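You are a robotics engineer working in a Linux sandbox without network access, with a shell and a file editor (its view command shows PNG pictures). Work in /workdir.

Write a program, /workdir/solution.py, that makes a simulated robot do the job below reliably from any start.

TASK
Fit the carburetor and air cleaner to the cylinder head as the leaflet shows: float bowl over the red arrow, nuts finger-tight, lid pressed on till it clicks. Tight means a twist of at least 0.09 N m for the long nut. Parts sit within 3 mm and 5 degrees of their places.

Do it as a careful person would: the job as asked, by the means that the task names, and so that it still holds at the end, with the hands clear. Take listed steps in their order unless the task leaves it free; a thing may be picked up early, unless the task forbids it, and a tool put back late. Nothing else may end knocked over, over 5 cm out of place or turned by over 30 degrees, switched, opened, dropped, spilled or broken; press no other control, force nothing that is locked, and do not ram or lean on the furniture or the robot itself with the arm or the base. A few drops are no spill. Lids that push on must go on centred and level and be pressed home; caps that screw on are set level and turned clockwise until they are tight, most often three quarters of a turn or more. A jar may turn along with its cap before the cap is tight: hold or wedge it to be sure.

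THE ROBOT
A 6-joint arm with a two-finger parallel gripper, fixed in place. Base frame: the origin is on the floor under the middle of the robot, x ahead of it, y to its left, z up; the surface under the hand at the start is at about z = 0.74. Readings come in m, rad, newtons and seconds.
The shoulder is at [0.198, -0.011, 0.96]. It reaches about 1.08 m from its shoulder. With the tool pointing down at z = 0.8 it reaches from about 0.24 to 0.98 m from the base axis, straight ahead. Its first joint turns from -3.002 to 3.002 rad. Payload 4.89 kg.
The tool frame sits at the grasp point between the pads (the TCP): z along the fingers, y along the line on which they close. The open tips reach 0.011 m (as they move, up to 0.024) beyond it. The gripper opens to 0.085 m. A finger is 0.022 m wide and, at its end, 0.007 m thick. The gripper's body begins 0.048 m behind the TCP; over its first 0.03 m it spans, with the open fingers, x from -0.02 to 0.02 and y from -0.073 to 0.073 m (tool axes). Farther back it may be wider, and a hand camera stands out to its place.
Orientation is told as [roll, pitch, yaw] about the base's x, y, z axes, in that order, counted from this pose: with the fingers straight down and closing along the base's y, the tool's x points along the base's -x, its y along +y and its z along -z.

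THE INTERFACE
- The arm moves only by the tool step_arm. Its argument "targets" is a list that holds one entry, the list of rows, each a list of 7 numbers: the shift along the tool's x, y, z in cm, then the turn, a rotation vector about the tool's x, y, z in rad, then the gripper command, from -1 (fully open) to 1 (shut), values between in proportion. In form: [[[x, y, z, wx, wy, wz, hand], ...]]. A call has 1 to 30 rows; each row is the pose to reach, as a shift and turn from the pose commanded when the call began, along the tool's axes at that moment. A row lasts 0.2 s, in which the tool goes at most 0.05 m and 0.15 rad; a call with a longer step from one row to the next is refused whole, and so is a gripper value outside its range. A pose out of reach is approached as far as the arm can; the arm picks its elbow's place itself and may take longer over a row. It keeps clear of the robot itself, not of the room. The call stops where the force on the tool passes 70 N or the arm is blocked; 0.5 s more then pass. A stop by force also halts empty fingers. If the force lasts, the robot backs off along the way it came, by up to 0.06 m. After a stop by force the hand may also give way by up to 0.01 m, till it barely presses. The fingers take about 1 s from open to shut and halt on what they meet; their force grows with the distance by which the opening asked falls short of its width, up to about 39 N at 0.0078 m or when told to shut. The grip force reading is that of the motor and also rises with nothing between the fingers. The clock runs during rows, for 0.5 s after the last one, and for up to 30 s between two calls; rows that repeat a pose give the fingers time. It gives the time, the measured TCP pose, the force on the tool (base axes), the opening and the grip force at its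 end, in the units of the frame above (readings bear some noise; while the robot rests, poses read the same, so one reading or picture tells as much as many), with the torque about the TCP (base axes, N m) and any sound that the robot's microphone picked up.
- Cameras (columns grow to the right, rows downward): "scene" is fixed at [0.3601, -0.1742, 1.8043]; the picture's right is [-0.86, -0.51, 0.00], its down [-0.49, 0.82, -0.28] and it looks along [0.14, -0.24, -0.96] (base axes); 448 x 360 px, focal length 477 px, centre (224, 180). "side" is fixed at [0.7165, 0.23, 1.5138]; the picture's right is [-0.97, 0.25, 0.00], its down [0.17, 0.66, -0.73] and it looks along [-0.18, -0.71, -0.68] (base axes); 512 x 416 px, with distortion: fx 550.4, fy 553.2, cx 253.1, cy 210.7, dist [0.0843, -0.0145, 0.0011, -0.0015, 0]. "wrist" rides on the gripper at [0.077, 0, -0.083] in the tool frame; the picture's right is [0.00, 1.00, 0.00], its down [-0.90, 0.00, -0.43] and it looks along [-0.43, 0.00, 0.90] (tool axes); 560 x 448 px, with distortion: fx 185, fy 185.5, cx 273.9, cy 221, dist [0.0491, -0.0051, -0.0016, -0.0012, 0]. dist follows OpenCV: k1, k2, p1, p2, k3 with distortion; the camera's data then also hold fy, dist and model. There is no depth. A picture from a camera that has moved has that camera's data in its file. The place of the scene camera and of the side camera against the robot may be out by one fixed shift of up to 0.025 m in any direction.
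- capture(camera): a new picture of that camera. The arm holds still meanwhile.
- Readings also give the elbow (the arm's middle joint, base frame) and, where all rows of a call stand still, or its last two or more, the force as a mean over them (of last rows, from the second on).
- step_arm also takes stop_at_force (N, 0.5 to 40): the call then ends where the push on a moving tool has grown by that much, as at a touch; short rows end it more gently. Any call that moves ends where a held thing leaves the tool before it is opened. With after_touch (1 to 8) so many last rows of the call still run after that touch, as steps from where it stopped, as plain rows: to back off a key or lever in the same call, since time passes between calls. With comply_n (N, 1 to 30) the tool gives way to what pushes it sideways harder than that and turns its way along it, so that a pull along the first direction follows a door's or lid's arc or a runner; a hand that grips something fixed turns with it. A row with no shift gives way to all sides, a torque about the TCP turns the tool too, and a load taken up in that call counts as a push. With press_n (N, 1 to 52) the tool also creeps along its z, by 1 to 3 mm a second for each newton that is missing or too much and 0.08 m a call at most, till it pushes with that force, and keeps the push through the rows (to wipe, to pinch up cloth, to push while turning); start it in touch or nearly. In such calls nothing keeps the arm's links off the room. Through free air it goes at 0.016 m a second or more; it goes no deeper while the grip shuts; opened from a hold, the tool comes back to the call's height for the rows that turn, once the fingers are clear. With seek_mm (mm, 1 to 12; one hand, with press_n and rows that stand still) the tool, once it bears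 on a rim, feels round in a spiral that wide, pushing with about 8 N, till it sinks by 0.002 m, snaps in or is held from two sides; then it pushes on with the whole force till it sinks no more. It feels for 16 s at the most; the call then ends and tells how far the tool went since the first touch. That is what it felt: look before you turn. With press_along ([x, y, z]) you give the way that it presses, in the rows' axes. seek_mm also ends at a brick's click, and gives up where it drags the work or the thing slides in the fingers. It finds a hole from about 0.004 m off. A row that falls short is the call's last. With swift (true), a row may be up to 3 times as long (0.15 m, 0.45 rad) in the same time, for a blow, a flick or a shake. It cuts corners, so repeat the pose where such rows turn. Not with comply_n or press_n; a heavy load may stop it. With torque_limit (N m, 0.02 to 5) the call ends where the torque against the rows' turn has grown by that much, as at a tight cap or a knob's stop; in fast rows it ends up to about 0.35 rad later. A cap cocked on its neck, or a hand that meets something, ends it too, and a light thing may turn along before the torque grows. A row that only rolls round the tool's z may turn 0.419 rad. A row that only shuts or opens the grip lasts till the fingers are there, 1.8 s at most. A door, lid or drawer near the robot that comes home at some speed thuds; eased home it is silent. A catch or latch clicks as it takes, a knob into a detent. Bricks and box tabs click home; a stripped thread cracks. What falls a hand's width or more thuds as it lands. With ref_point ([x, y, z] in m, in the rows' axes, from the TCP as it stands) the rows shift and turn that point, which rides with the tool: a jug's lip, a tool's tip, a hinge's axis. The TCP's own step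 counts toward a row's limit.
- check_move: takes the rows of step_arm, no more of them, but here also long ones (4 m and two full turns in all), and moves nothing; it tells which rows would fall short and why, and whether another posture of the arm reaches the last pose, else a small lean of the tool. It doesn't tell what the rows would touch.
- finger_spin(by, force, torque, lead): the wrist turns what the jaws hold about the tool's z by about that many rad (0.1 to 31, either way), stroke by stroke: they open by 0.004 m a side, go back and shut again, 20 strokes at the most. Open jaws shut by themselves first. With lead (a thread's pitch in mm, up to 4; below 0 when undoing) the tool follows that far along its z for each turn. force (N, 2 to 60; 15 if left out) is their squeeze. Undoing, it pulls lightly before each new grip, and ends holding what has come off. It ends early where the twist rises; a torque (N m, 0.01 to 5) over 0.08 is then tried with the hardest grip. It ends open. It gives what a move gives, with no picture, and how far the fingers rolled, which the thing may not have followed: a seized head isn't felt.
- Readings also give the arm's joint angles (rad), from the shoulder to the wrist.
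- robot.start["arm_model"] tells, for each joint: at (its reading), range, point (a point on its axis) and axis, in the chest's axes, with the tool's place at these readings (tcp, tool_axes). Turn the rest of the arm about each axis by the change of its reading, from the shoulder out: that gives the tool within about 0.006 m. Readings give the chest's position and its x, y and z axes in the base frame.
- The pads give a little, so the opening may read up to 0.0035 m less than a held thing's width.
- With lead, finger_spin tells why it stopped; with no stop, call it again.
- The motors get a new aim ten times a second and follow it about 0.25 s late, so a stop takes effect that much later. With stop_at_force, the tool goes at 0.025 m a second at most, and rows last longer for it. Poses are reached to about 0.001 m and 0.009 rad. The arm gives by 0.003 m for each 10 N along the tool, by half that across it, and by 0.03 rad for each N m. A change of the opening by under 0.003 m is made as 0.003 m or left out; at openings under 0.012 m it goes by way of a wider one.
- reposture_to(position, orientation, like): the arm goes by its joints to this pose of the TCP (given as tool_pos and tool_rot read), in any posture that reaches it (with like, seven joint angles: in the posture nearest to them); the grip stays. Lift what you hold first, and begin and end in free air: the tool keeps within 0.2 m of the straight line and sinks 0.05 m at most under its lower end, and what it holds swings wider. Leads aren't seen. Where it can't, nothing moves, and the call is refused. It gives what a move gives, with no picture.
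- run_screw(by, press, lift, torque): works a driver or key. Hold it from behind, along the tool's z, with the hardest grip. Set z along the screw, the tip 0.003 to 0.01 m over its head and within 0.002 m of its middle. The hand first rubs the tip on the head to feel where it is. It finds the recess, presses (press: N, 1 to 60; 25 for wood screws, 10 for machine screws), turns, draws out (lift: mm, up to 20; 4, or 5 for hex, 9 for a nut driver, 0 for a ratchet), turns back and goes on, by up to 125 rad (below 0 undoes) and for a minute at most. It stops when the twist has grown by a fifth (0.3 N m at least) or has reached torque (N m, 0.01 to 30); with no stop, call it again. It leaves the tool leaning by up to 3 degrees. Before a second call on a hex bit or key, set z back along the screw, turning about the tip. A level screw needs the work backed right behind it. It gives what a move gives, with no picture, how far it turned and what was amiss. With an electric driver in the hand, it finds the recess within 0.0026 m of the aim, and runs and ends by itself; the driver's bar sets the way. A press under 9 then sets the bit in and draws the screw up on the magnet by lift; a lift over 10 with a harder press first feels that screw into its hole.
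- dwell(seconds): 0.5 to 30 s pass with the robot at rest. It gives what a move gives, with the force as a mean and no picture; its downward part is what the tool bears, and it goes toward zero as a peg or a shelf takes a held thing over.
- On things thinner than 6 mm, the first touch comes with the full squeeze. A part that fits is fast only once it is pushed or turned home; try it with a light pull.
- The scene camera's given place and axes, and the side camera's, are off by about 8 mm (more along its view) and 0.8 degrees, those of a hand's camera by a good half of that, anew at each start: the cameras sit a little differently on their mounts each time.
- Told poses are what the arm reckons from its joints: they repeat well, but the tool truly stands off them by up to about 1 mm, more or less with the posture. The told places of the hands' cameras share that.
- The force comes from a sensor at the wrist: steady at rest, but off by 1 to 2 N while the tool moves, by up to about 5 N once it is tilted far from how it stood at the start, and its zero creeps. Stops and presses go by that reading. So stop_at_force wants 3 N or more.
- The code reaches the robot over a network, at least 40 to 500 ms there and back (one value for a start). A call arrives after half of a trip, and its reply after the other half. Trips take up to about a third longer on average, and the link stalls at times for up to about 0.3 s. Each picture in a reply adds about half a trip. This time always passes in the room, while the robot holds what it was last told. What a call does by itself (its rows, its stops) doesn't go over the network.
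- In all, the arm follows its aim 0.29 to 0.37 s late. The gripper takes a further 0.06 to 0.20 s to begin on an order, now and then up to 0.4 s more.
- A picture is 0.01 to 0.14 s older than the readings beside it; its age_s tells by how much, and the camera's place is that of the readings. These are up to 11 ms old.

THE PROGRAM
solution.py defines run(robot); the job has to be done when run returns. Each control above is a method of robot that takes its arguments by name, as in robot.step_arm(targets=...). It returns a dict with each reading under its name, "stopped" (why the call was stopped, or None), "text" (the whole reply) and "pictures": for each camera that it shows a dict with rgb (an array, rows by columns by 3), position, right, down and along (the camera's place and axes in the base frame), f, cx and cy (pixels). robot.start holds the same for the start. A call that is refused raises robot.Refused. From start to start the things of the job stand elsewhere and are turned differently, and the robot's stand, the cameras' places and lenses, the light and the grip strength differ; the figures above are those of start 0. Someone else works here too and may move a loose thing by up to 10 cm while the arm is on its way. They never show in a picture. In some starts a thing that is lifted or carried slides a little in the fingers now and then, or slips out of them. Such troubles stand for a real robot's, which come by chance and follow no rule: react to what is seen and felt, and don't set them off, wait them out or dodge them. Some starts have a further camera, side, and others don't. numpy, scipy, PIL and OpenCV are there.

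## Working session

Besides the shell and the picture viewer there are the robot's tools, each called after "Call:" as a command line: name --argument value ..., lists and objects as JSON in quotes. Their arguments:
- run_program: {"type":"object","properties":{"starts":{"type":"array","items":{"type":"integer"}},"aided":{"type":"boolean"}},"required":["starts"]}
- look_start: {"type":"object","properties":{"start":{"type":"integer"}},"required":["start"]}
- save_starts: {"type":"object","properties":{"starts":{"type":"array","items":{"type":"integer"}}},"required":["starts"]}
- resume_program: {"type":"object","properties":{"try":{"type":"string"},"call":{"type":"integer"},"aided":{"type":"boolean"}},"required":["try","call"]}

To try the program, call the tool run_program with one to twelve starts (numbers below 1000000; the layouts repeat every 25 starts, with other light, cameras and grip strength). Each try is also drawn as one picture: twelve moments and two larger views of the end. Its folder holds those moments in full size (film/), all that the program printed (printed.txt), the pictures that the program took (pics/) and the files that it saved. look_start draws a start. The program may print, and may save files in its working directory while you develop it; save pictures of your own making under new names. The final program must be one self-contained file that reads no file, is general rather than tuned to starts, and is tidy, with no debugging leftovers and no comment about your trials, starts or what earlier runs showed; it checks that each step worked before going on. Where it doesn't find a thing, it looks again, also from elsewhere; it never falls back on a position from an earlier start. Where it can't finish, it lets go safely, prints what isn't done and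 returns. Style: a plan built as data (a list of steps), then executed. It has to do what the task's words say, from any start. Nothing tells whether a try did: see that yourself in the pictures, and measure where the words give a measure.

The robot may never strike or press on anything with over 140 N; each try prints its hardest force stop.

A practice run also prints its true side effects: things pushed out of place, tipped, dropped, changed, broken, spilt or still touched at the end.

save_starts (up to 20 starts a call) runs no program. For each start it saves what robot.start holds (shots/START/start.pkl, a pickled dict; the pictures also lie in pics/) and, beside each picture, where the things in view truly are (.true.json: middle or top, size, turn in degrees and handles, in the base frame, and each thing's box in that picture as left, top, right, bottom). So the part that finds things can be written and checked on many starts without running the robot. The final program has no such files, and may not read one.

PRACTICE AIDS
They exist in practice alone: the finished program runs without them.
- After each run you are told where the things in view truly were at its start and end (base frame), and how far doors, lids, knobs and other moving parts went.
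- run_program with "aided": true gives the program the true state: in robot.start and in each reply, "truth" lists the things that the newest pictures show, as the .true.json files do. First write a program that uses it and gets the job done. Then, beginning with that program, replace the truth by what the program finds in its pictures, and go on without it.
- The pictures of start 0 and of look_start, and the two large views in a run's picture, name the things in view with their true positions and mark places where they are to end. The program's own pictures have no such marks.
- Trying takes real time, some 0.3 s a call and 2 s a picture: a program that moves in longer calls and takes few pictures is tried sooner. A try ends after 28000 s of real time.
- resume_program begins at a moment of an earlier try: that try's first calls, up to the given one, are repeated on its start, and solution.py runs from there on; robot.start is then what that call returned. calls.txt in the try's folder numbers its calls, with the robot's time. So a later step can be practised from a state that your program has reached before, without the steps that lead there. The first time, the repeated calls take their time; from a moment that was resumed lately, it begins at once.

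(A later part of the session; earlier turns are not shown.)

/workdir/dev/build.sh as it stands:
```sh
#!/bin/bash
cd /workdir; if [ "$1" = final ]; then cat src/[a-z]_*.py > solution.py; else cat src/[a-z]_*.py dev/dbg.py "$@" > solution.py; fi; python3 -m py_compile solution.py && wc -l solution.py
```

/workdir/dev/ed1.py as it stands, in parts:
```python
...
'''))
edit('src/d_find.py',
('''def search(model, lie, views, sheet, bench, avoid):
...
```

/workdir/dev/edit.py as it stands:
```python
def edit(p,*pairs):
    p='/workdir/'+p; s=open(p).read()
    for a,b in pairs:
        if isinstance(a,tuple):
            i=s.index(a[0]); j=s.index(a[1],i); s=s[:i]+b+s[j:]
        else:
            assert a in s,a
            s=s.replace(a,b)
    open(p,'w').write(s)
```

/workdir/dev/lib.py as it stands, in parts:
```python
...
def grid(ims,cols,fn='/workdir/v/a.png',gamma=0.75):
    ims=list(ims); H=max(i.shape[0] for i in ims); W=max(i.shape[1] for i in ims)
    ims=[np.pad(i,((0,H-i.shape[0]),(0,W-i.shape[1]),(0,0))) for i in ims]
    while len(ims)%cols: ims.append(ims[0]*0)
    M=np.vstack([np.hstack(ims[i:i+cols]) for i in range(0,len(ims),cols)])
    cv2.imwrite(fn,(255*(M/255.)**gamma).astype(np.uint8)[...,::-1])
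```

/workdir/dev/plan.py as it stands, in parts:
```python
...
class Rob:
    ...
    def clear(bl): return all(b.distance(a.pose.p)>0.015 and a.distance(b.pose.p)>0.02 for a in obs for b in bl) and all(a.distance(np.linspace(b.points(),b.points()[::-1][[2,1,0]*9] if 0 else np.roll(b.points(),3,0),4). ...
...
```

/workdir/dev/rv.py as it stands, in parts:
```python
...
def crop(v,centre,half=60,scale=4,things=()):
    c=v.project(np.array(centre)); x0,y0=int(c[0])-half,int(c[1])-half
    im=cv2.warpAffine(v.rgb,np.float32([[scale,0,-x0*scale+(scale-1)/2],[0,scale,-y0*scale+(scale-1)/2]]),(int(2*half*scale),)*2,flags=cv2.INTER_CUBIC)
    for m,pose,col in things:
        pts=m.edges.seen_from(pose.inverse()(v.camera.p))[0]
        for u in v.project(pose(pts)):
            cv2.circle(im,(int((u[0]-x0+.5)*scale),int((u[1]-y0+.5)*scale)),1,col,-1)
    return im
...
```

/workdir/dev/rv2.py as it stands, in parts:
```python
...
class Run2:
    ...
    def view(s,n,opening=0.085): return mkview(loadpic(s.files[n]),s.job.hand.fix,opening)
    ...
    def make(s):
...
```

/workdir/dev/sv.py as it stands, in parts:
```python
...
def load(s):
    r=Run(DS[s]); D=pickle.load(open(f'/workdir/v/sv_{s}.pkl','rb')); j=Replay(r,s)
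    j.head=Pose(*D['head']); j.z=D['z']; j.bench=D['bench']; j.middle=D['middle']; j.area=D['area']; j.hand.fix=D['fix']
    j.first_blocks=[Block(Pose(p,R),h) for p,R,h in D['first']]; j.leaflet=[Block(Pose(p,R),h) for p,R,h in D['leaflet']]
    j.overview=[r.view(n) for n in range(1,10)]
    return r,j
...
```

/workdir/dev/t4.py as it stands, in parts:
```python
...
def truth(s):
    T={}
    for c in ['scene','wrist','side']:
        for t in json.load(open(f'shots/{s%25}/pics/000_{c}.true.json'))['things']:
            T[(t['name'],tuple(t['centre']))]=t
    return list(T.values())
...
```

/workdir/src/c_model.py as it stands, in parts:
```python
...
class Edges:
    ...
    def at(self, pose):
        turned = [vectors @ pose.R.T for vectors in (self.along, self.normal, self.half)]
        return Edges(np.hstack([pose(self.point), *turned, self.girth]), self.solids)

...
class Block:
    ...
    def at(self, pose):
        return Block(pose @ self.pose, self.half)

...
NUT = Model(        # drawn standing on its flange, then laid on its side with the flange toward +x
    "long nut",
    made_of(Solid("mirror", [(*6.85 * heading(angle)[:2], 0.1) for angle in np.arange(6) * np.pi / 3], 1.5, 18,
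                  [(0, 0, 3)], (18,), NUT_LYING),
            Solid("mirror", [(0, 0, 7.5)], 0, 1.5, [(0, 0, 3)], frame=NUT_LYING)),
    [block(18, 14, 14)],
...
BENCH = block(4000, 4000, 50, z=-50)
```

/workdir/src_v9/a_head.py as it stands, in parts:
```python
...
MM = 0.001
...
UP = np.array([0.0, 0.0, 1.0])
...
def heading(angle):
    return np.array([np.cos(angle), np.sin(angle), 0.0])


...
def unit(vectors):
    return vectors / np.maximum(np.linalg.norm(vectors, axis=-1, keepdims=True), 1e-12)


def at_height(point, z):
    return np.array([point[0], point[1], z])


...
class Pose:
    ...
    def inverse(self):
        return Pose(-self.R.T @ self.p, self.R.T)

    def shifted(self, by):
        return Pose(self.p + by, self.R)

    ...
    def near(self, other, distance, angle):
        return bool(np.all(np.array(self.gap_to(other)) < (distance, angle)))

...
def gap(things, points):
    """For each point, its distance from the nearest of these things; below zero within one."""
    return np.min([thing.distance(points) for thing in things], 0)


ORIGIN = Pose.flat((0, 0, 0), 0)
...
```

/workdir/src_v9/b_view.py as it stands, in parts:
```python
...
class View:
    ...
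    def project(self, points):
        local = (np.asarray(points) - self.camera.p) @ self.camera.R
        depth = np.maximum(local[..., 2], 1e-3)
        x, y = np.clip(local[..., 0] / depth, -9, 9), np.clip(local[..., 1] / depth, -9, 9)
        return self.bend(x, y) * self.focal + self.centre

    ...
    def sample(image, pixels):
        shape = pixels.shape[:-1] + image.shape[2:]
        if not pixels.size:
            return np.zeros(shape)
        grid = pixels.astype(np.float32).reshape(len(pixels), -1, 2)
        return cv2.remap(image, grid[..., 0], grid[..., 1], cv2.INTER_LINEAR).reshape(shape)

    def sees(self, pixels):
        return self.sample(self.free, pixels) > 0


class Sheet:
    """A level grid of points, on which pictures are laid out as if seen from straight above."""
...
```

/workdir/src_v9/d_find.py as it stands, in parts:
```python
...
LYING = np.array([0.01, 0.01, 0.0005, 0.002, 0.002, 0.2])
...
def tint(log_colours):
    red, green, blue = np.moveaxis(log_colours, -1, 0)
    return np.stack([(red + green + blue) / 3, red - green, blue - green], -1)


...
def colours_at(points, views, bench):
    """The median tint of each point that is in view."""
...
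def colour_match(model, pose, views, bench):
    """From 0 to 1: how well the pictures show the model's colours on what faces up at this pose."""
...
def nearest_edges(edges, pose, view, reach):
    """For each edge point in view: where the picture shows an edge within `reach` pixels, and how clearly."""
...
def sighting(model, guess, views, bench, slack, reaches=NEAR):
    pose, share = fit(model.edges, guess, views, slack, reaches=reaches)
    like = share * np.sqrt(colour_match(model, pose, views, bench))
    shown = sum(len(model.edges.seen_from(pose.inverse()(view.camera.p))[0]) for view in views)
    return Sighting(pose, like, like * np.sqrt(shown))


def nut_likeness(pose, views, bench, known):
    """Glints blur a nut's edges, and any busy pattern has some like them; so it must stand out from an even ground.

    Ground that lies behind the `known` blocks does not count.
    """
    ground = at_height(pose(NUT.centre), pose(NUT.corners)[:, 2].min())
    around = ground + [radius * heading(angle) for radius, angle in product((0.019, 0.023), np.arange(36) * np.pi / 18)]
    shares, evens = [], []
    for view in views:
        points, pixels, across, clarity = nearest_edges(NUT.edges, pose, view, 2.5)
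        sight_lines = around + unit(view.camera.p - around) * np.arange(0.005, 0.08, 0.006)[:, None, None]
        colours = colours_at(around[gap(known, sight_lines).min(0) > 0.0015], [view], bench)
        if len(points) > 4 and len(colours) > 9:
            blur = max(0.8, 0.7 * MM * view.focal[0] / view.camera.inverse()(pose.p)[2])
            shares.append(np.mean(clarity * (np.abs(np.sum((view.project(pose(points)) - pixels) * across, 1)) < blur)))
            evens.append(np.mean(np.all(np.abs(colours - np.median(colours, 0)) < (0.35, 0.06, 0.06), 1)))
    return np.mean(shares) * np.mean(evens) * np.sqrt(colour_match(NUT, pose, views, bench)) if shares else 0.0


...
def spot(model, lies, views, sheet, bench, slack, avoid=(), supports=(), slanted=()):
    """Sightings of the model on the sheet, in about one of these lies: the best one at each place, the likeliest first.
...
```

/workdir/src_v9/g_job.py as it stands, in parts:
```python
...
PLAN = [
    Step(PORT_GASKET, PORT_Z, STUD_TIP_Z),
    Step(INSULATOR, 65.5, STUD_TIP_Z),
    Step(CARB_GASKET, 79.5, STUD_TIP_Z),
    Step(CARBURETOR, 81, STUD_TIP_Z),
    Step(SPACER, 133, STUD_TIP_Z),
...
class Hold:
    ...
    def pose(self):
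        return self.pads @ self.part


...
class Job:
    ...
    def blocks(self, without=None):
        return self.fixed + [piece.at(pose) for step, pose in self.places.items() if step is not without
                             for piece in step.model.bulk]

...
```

View /workdir/v/a.png

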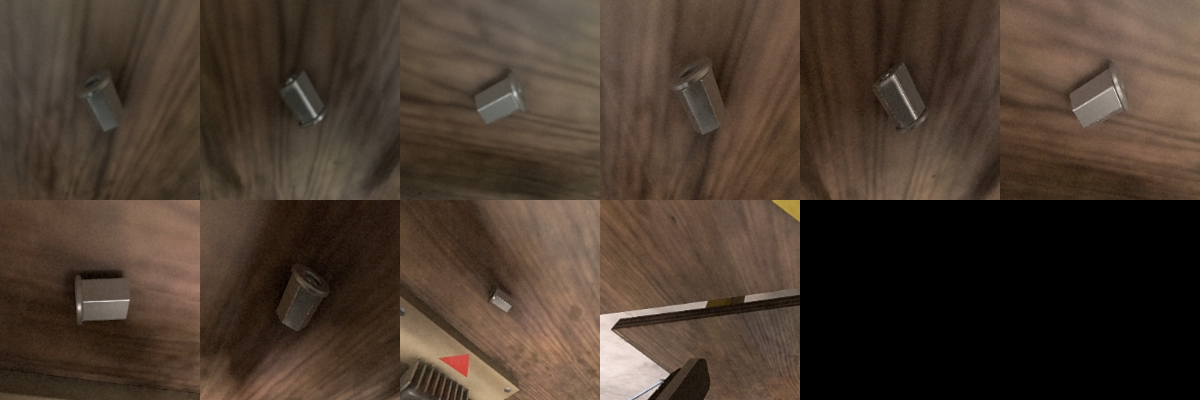

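```bash
cd /workdir && export OMP_NUM_THREADS=1 OPENBLAS_NUM_THREADS=1 && cat > dev/t54.py <<'EOF'
# collects false nut candidates on stored triples
exec(open('/workdir/dev/rv2.py').read())
from multiprocessing import Pool
R=pickle.load(open('/workdir/v/nuts3.pkl','rb'))
_nl=nut_likeness; rec=[]
def nut_likeness(pose,views,bench,known):
    l=_nl(pose,views,bench,known); rec.append((l,pose)); return l
def one(e):
    r=Run2(e['run']); j=r.make(); V=[r.view(n) for n in e['ns']]; st=PLAN[6]
    for s in PLAN[6:8]: j.places.pop(s,None)
    nuts=[np.array(t['centre']) for t in truth(r.start) if 'nut' in t['name']]+[x['pose'].p for k,x in enumerate(R) if x['run']==e['run'] and k not in (42,46,48)]
    class N:
        @staticmethod
        def distance(p): return np.min([np.linalg.norm((p-n)[...,:2],axis=-1) for n in nuts],0)-.025
    lies=[l.shifted(UP*j.z) for l in NUT.lies(())]
    rec.clear()
    spot(NUT,lies,V,Sheet(e['mid'],.15,.15,.001),j.bench,LYING,[OutOfReach,N,*j.blocks(st)],[BENCH.at(ORIGIN.shifted(UP*j.z)),*j.blocks(st)])
    out=[]
    for l,p in sorted(rec,key=lambda x:-x[0]):
        if N.distance(p.p)>0 and not any(p.near(q,.004,.3) for _,q in out): out.append((l,p))
    return dict(run=e['run'],ns=e['ns'],c=out[:12])
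if __name__=='__main__':
    E=R[::2]+R[39:48:2]
    with Pool(2) as p: O=p.map(one,E,1)
    O.append(one(dict(run='070_start1016',ns=[734,735,736],mid=np.array([.936,.487,.74]))))
    pickle.dump(O,open('/workdir/v/neg.pkl','wb')); print([round(o['c'][0][0],2) for o in O if o['c']])
EOF
time python3 dev/t54.py
```

```text
[np.float64(0.37), np.float64(0.23), np.float64(0.37), np.float64(0.47), np.float64(0.18), np.float64(0.39), np.float64(0.22), np.float64(0.36), np.float64(0.32), np.float64(0.32), np.float64(0.32), np.float64(0.44), np.float64(0.32), np.float64(0.35), np.float64(0.31), np.float64(0.34), np.float64(0.25), np.float64(0.33), np.float64(0.32), np.float64(0.38), np.float64(0.38), np.float64(0.23), np.float64(0.45), np.float64(0.23), np.float64(0.39), np.float64(0.34), np.float64(0.45), np.float64(0.34), np.float64(0.52), np.float64(0.51), np.float64(0.25), np.float64(0.22), np.float64(0.31), np.float64(0.22), np.float64(0.19), np.float64(0.39), np.float64(0.4), np.float64(0.39), np.float64(0.4), np.float64(0.38), np.float64(0.43)]
real	2m44.211s
user	5m13.568s
sys	0m1.231s
```

```bash
cd /workdir && export OMP_NUM_THREADS=1 OPENBLAS_NUM_THREADS=1 && cat > dev/t55.py <<'EOF'
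exec(open('/workdir/dev/rv2.py').read())
R=pickle.load(open('/workdir/v/nuts3.pkl','rb')); NEG=pickle.load(open('/workdir/v/neg.pkl','rb'))
def parts(pose,views,bench,known):
    ground = at_height(pose(NUT.centre), pose(NUT.corners)[:, 2].min())
    around = ground + [radius * heading(angle) for radius, angle in product((0.019, 0.023), np.arange(36) * np.pi / 18)]
    o=[]
    for view in views:
        points, pixels, across, clarity = nearest_edges(NUT.edges, pose, view, 2.5)
        sight_lines = around + unit(view.camera.p - around) * np.arange(0.005, 0.08, 0.006)[:, None, None]
        ok=gap(known, sight_lines).min(0) > 0.0015
        colours = colours_at(around[ok], [view], bench)
        if len(points) > 4 and len(colours) > 9:
            scale= MM * view.focal[0] / view.camera.inverse()(pose.p)[2]
            blur = max(0.8, 0.7 * scale)
            sh=np.mean(clarity * (np.abs(np.sum((view.project(pose(points)) - pixels) * across, 1)) < blur))
            ev=lambda c,b:np.all(np.abs(c-b)<(0.35,.06,.06),1).mean()
            px=view.project(around[ok]); px=px[view.sees(px)]
            c2=tint(view.sample(view.blurred,px))
            hid=gap(known,np.linspace(pose(NUT.centre),view.camera.p,60)).min()<0
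            o.append((sh,ev(colours,np.median(colours,0)),ev(c2,np.median(c2,0)),ev(c2,np.roll(c2,1,0)),scale,hid,ev(colours,np.roll(colours,1,0))))
    return np.array(o).reshape(-1,7),colour_match(NUT, pose, views, bench)
D=[]
for kind,L in (('pos',R),('neg',NEG)):
  for i,e in enumerate(L):
    r=Run2(e['run']); j=r.make(); V=[r.view(n) for n in e['ns']]; st=PLAN[6]
    for v in V: v.blurred=cv2.GaussianBlur(v.log,(0,0),1.0)
    for s in PLAN[6:8]: j.places.pop(s,None)
    known=[BENCH.at(ORIGIN.shifted(UP*j.z)),*j.blocks(st)]
    P=[e['pose']] if kind=='pos' else [p for _,p in e['c']]
    if kind=='pos' and i in (8,34): P=[max((sighting(NUT,P[0]@a,V,j.bench,LYING) for a in NUT.alikes),key=lambda s:s.weight).pose]
    for p in P:
        f,c=parts(p,V,j.bench,known)
        D.append(dict(kind='neg' if kind=='neg' or i in (42,46,48) else 'pos',i=i,run=e['run'],ns=e['ns'],pose=p,f=f,c=c,foreign=j.foreign.distance(p.p)<=0))
pickle.dump(D,open('/workdir/v/feat.pkl','wb'))
EOF
time python3 dev/t55.py && cat > dev/t56.py <<'EOF'
exec(open('/workdir/dev/rv2.py').read())
D=[d for d in pickle.load(open('/workdir/v/feat.pkl','rb')) if len(d['f'])]
def old(d): m=d['f'].mean(0); return m[0]*m[1]*np.sqrt(d['c'])
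def vis(d): return d['f'][d['f'][:,5]==0]
def mk(fn):
    def g(d):
        f=vis(d)
        return fn(f.mean(0),len(f),f)*np.sqrt(d['c']) if len(f) else 0
    return g
F=dict(old=old,
 hid=mk(lambda m,n,f:m[0]*m[1]),
 blur=mk(lambda m,n,f:m[0]*m[2]),
 loc=mk(lambda m,n,f:m[0]*m[3]),
 mix=mk(lambda m,n,f:m[0]*max(m[1],m[3]*m[0])),
 mixraw=mk(lambda m,n,f:m[0]*max(m[1],m[6]*m[0])),
 avg=mk(lambda m,n,f:m[0]*(m[1]+m[3])/2),
 avg2=mk(lambda m,n,f:m[0]*(m[2]+m[3])/2),
 mixn=mk(lambda m,n,f:m[0]*max(m[1],m[3]*m[0])*(n/3)**.25),
 oldn=mk(lambda m,n,f:m[0]*m[1]*(n/3)**.25),
 avgn=mk(lambda m,n,f:m[0]*(m[2]+m[3])/2*(n/3)**.25),
 )
for k,f in F.items():
    p=np.sort([f(d) for d in D if d['kind']=='pos']); n=np.sort([f(d) for d in D if d['kind']=='neg' and not d['foreign']])[::-1]; n2=np.sort([f(d) for d in D if d['kind']=='neg' and d['foreign']])[::-1]
    print(f'{k:7}',p[:9].round(2),n[:9].round(2),n2[:3].round(2))
ims=[]
for d in sorted([d for d in D if d['kind']=='neg'],key=lambda d:-old(d))[:12]:
    print(d['i'],d['run'][-4:],f'{old(d):.2f}',d['foreign'],len(d['f']),d['f'].mean(0).round(2),round(d['c'],2))
    r=Run2(d['run']); r.make()
    for n in d['ns']: ims.append(crop(r.view(n),d['pose'](NUT.centre),32,2,[(NUT,d['pose'],(0,255,0))][:0]))
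print([(d['i'],len(d['f']),d['f'][:,4].mean().round(1)) for d in D if d['kind']=='pos' and (len(vis(d))<3 or d['f'][:,4].mean()<1.6)])
grid(ims,9,gamma=.8)
EOF
python3 dev/t56.py
```

```text
old     [0.34 0.36 0.36 0.37 0.39 0.4  0.4  0.41 0.46] [0.52 0.51 0.48 0.48 0.47 0.46 0.46 0.45 0.45] [0.18 0.18 0.18]
hid     [0.34 0.36 0.36 0.37 0.39 0.4  0.4  0.41 0.46] [0.48 0.47 0.46 0.45 0.45 0.44 0.43 0.43 0.43] [0.18 0.18 0.18]
blur    [0.4  0.43 0.44 0.44 0.44 0.45 0.46 0.47 0.47] [0.49 0.48 0.46 0.46 0.45 0.45 0.44 0.44 0.44] [0.18 0.18 0.18]
loc     [0.52 0.53 0.59 0.61 0.61 0.63 0.65 0.65 0.65] [0.5  0.48 0.46 0.46 0.45 0.45 0.45 0.45 0.45] [0.25 0.24 0.23]
mix     [0.41 0.46 0.47 0.5  0.51 0.51 0.53 0.54 0.55] [0.48 0.47 0.46 0.45 0.45 0.44 0.43 0.43 0.43] [0.18 0.18 0.18]
mixraw  [0.4  0.41 0.43 0.46 0.46 0.46 0.46 0.46 0.47] [0.48 0.47 0.46 0.45 0.45 0.44 0.43 0.43 0.43] [0.18 0.18 0.18]
avg     [0.47 0.49 0.49 0.54 0.54 0.55 0.55 0.55 0.56] [0.48 0.48 0.46 0.46 0.46 0.44 0.44 0.44 0.43] [0.22 0.21 0.2 ]
avg2    [0.48 0.49 0.52 0.55 0.57 0.57 0.57 0.58 0.59] [0.5  0.48 0.46 0.46 0.46 0.45 0.45 0.44 0.44] [0.21 0.21 0.2 ]
mixn    [0.41 0.42 0.46 0.47 0.5  0.51 0.51 0.51 0.52] [0.44 0.42 0.42 0.4  0.39 0.39 0.38 0.38 0.38] [0.14 0.14 0.13]
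oldn    [0.34 0.36 0.36 0.37 0.39 0.4  0.4  0.41 0.42] [0.44 0.42 0.42 0.4  0.39 0.39 0.38 0.38 0.38] [0.14 0.14 0.13]
avgn    [0.47 0.48 0.49 0.52 0.55 0.55 0.57 0.57 0.57] [0.45 0.44 0.41 0.4  0.4  0.4  0.4  0.39 0.39] [0.16 0.16 0.15]
28 1019 0.52 False 2 [0.58 0.89 0.87 0.88 1.26 1.   0.89] 1.0
29 1020 0.51 False 2 [0.52 1.   1.   1.   1.65 1.   1.  ] 0.97
28 1019 0.48 False 2 [0.54 0.89 0.89 0.89 1.26 0.   0.89] 1.0
29 1020 0.48 False 2 [0.49 0.98 0.98 0.97 1.65 1.   0.97] 0.97
3 t513 0.47 False 2 [0.56 0.92 0.97 0.98 1.19 0.   0.86] 0.84
28 1019 0.46 False 2 [0.52 0.89 0.89 0.87 1.24 0.   0.84] 1.0
29 1020 0.46 False 2 [0.48 0.98 0.96 0.98 1.66 1.   0.98] 0.98
22 1016 0.45 False 1 [0.52 0.98 1.   1.   0.66 0.   1.  ] 0.8
26 1018 0.45 False 1 [0.51 0.97 0.97 0.98 1.03 0.   0.98] 0.85
29 1020 0.45 False 2 [0.46 0.99 1.   0.97 1.65 1.   0.97] 0.97
28 1019 0.44 False 2 [0.49 0.91 0.91 0.91 1.23 0.   0.86] 1.0
11 t520 0.44 False 2 [0.48 0.92 0.92 0.93 1.58 1.   0.86] 1.0
[(1, 1, np.float64(2.4)), (6, 2, np.float64(1.5)), (15, 2, np.float64(2.5)), (16, 3, np.float64(1.5)), (51, 3, np.float64(1.4)), (53, 2, np.float64(2.8)), (59, 2, np.float64(1.4))]
real	0m15.700s
user	0m15.267s
sys	0m0.326s
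```

View /workdir/v/a.png

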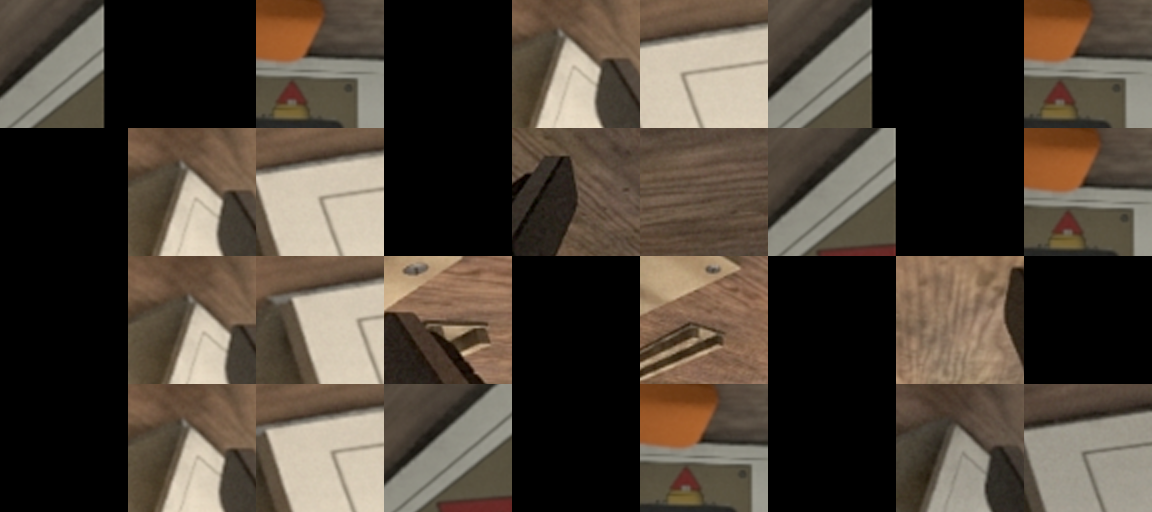

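```bash
cd /workdir && export OMP_NUM_THREADS=1 OPENBLAS_NUM_THREADS=1 && python3 - <<'EOF'
exec(open('/workdir/dev/edit.py').read())
edit('src/d_find.py',('''    Ground that lies behind the `known` blocks does not count.
''','''    Ground that lies behind the `known` blocks does not count; one that changes gently, as in a shadow, is half even.
'''),
('''        sight_lines = around + unit(view.camera.p - around) * np.arange(0.005, 0.08, 0.006)[:, None, None]
        colours = colours_at(around[gap(known, sight_lines).min(0) > 0.0015], [view], bench)
        if len(points) > 4 and len(colours) > 9:
''','''        reaches = np.arange(0.005, np.linalg.norm(view.camera.p - ground), 0.006)
        sight_lines = around + unit(view.camera.p - around) * reaches[:, None, None]
        spots = view.project(around)
        spots = spots[view.sees(spots) & (gap(known, sight_lines).min(0) > 0.0015)]
        if len(points) > 4 and len(spots) > 9:
            colours = np.mean([tint(view.sample(view.log, spots + step)) for step in product((-1, 0, 1), repeat=2)], 0)
'''),
('''            evens.append(np.mean(np.all(np.abs(colours - np.median(colours, 0)) < (0.35, 0.06, 0.06), 1)))
''','''            evens += [np.mean(np.all(np.abs(colours - others) < (0.35, 0.06, 0.06), 1))
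                      for others in (np.median(colours, 0), np.roll(colours, 1, 0))]
'''))
EOF
cat > dev/t57.py <<'EOF'
exec(open('/workdir/dev/rv2.py').read())
D=pickle.load(open('/workdir/v/feat.pkl','rb')); key=None; t=0
for d in D:
    if key!=(d['run'],d['ns']):
        key=(d['run'],d['ns']); r=Run2(d['run']); j=r.make(); V=[r.view(n) for n in d['ns']]
        for s in PLAN[6:8]: j.places.pop(s,None)
        known=[BENCH.at(ORIGIN.shifted(UP*j.z)),*j.blocks(PLAN[6])]
    t0=time.time(); d['new']=nut_likeness(d['pose'],V,j.bench,known); t+=time.time()-t0
print(np.sort([d['new'] for d in D if d['kind']=='pos']).round(2)); print(np.sort([d['new'] for d in D if d['kind']=='neg'])[::-1][:30].round(2),t/len(D))
print(np.sort([d['new'] for d in D if d['kind']=='neg' and len(d['f'])==3])[::-1][:10].round(2))
EOF
python3 dev/t57.py; awk 'length>120' src/*.py
```

```text
[0.48 0.49 0.51 0.55 0.55 0.56 0.56 0.56 0.58 0.58 0.58 0.59 0.6  0.61 0.62 0.62 0.62 0.62 0.63 0.63 0.63 0.63 0.64 0.64 0.64 0.65 0.65 0.65 0.65 0.65 0.65 0.66 0.66 0.67 0.67 0.68 0.69 0.69 0.69
 0.69 0.7  0.71 0.71 0.71 0.71 0.72 0.72 0.72 0.72 0.73 0.73 0.73 0.73 0.73 0.74 0.74 0.74 0.74 0.75 0.75 0.78 0.79 0.79 0.79 0.81 0.82 0.83]
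[0.52 0.51 0.49 0.48 0.48 0.46 0.46 0.46 0.46 0.45 0.45 0.45 0.44 0.44 0.44 0.44 0.43 0.43 0.43 0.43 0.42 0.41 0.41 0.41 0.41 0.4  0.4  0.4  0.4  0.4 ] 0.016685161726330524
[0.4  0.39 0.39 0.37 0.37 0.37 0.37 0.37 0.36 0.36]
```

```bash
cd /workdir && dev/build.sh final && diff solution.py v/solution_070.py; python3 -m pyflakes solution.py 2>/dev/null; df -h /workdir | tail -1
```

```text
1972 solution.py
623,624c623
<     [Pose.flat((x * MM, y * MM, 0), yaw) for x, y, yaw in product((0, -3, 3), (0, -3, 3, -6, 6), (0, np.pi))][1:]
<     + [Pose.flat(X * x * MM, yaw) for x, yaw in product((-1, 1, -2, 2), (0, np.pi))],
---
>     [Pose.flat((x * MM, y * MM, 0), yaw) for x, y, yaw in product((0, -3, 3), (0, -3, 3, -6, 6), (0, np.pi))][1:],
850c849
<     Ground that lies behind the `known` blocks does not count; one that changes gently, as in a shadow, is half even.
---
>     Ground that lies behind the `known` blocks does not count.
857,862c856,858
<         reaches = np.arange(0.005, np.linalg.norm(view.camera.p - ground), 0.006)
<         sight_lines = around + unit(view.camera.p - around) * reaches[:, None, None]
<         spots = view.project(around)
<         spots = spots[view.sees(spots) & (gap(known, sight_lines).min(0) > 0.0015)]
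<         if len(points) > 4 and len(spots) > 9:
<             colours = np.mean([tint(view.sample(view.log, spots + step)) for step in product((-1, 0, 1), repeat=2)], 0)
---
>         sight_lines = around + unit(view.camera.p - around) * np.arange(0.005, 0.08, 0.006)[:, None, None]
>         colours = colours_at(around[gap(known, sight_lines).min(0) > 0.0015], [view], bench)
>         if len(points) > 4 and len(colours) > 9:
865,866c861
<             evens += [np.mean(np.all(np.abs(colours - others) < (0.35, 0.06, 0.06), 1))
<                       for others in (np.median(colours, 0), np.roll(colours, 1, 0))]
---
>             evens.append(np.mean(np.all(np.abs(colours - np.median(colours, 0)) < (0.35, 0.06, 0.06), 1)))
/dev/vda        252G  3.3G   78G   5% /
```

```bash
cd /workdir && sed -i 's/reaches = np.arange(0.005, np.linalg.norm(view.camera.p - ground), 0.006)/reaches = 0.005 + np.arange(0, np.linalg.norm(view.camera.p - ground), 0.006)/' src/d_find.py && dev/build.sh final && grep -n "reaches = 0.005" solution.py && cp solution.py v/solution_071.py
```

```text
1972 solution.py
857:        reaches = 0.005 + np.arange(0, np.linalg.norm(view.camera.p - ground), 0.006)
```

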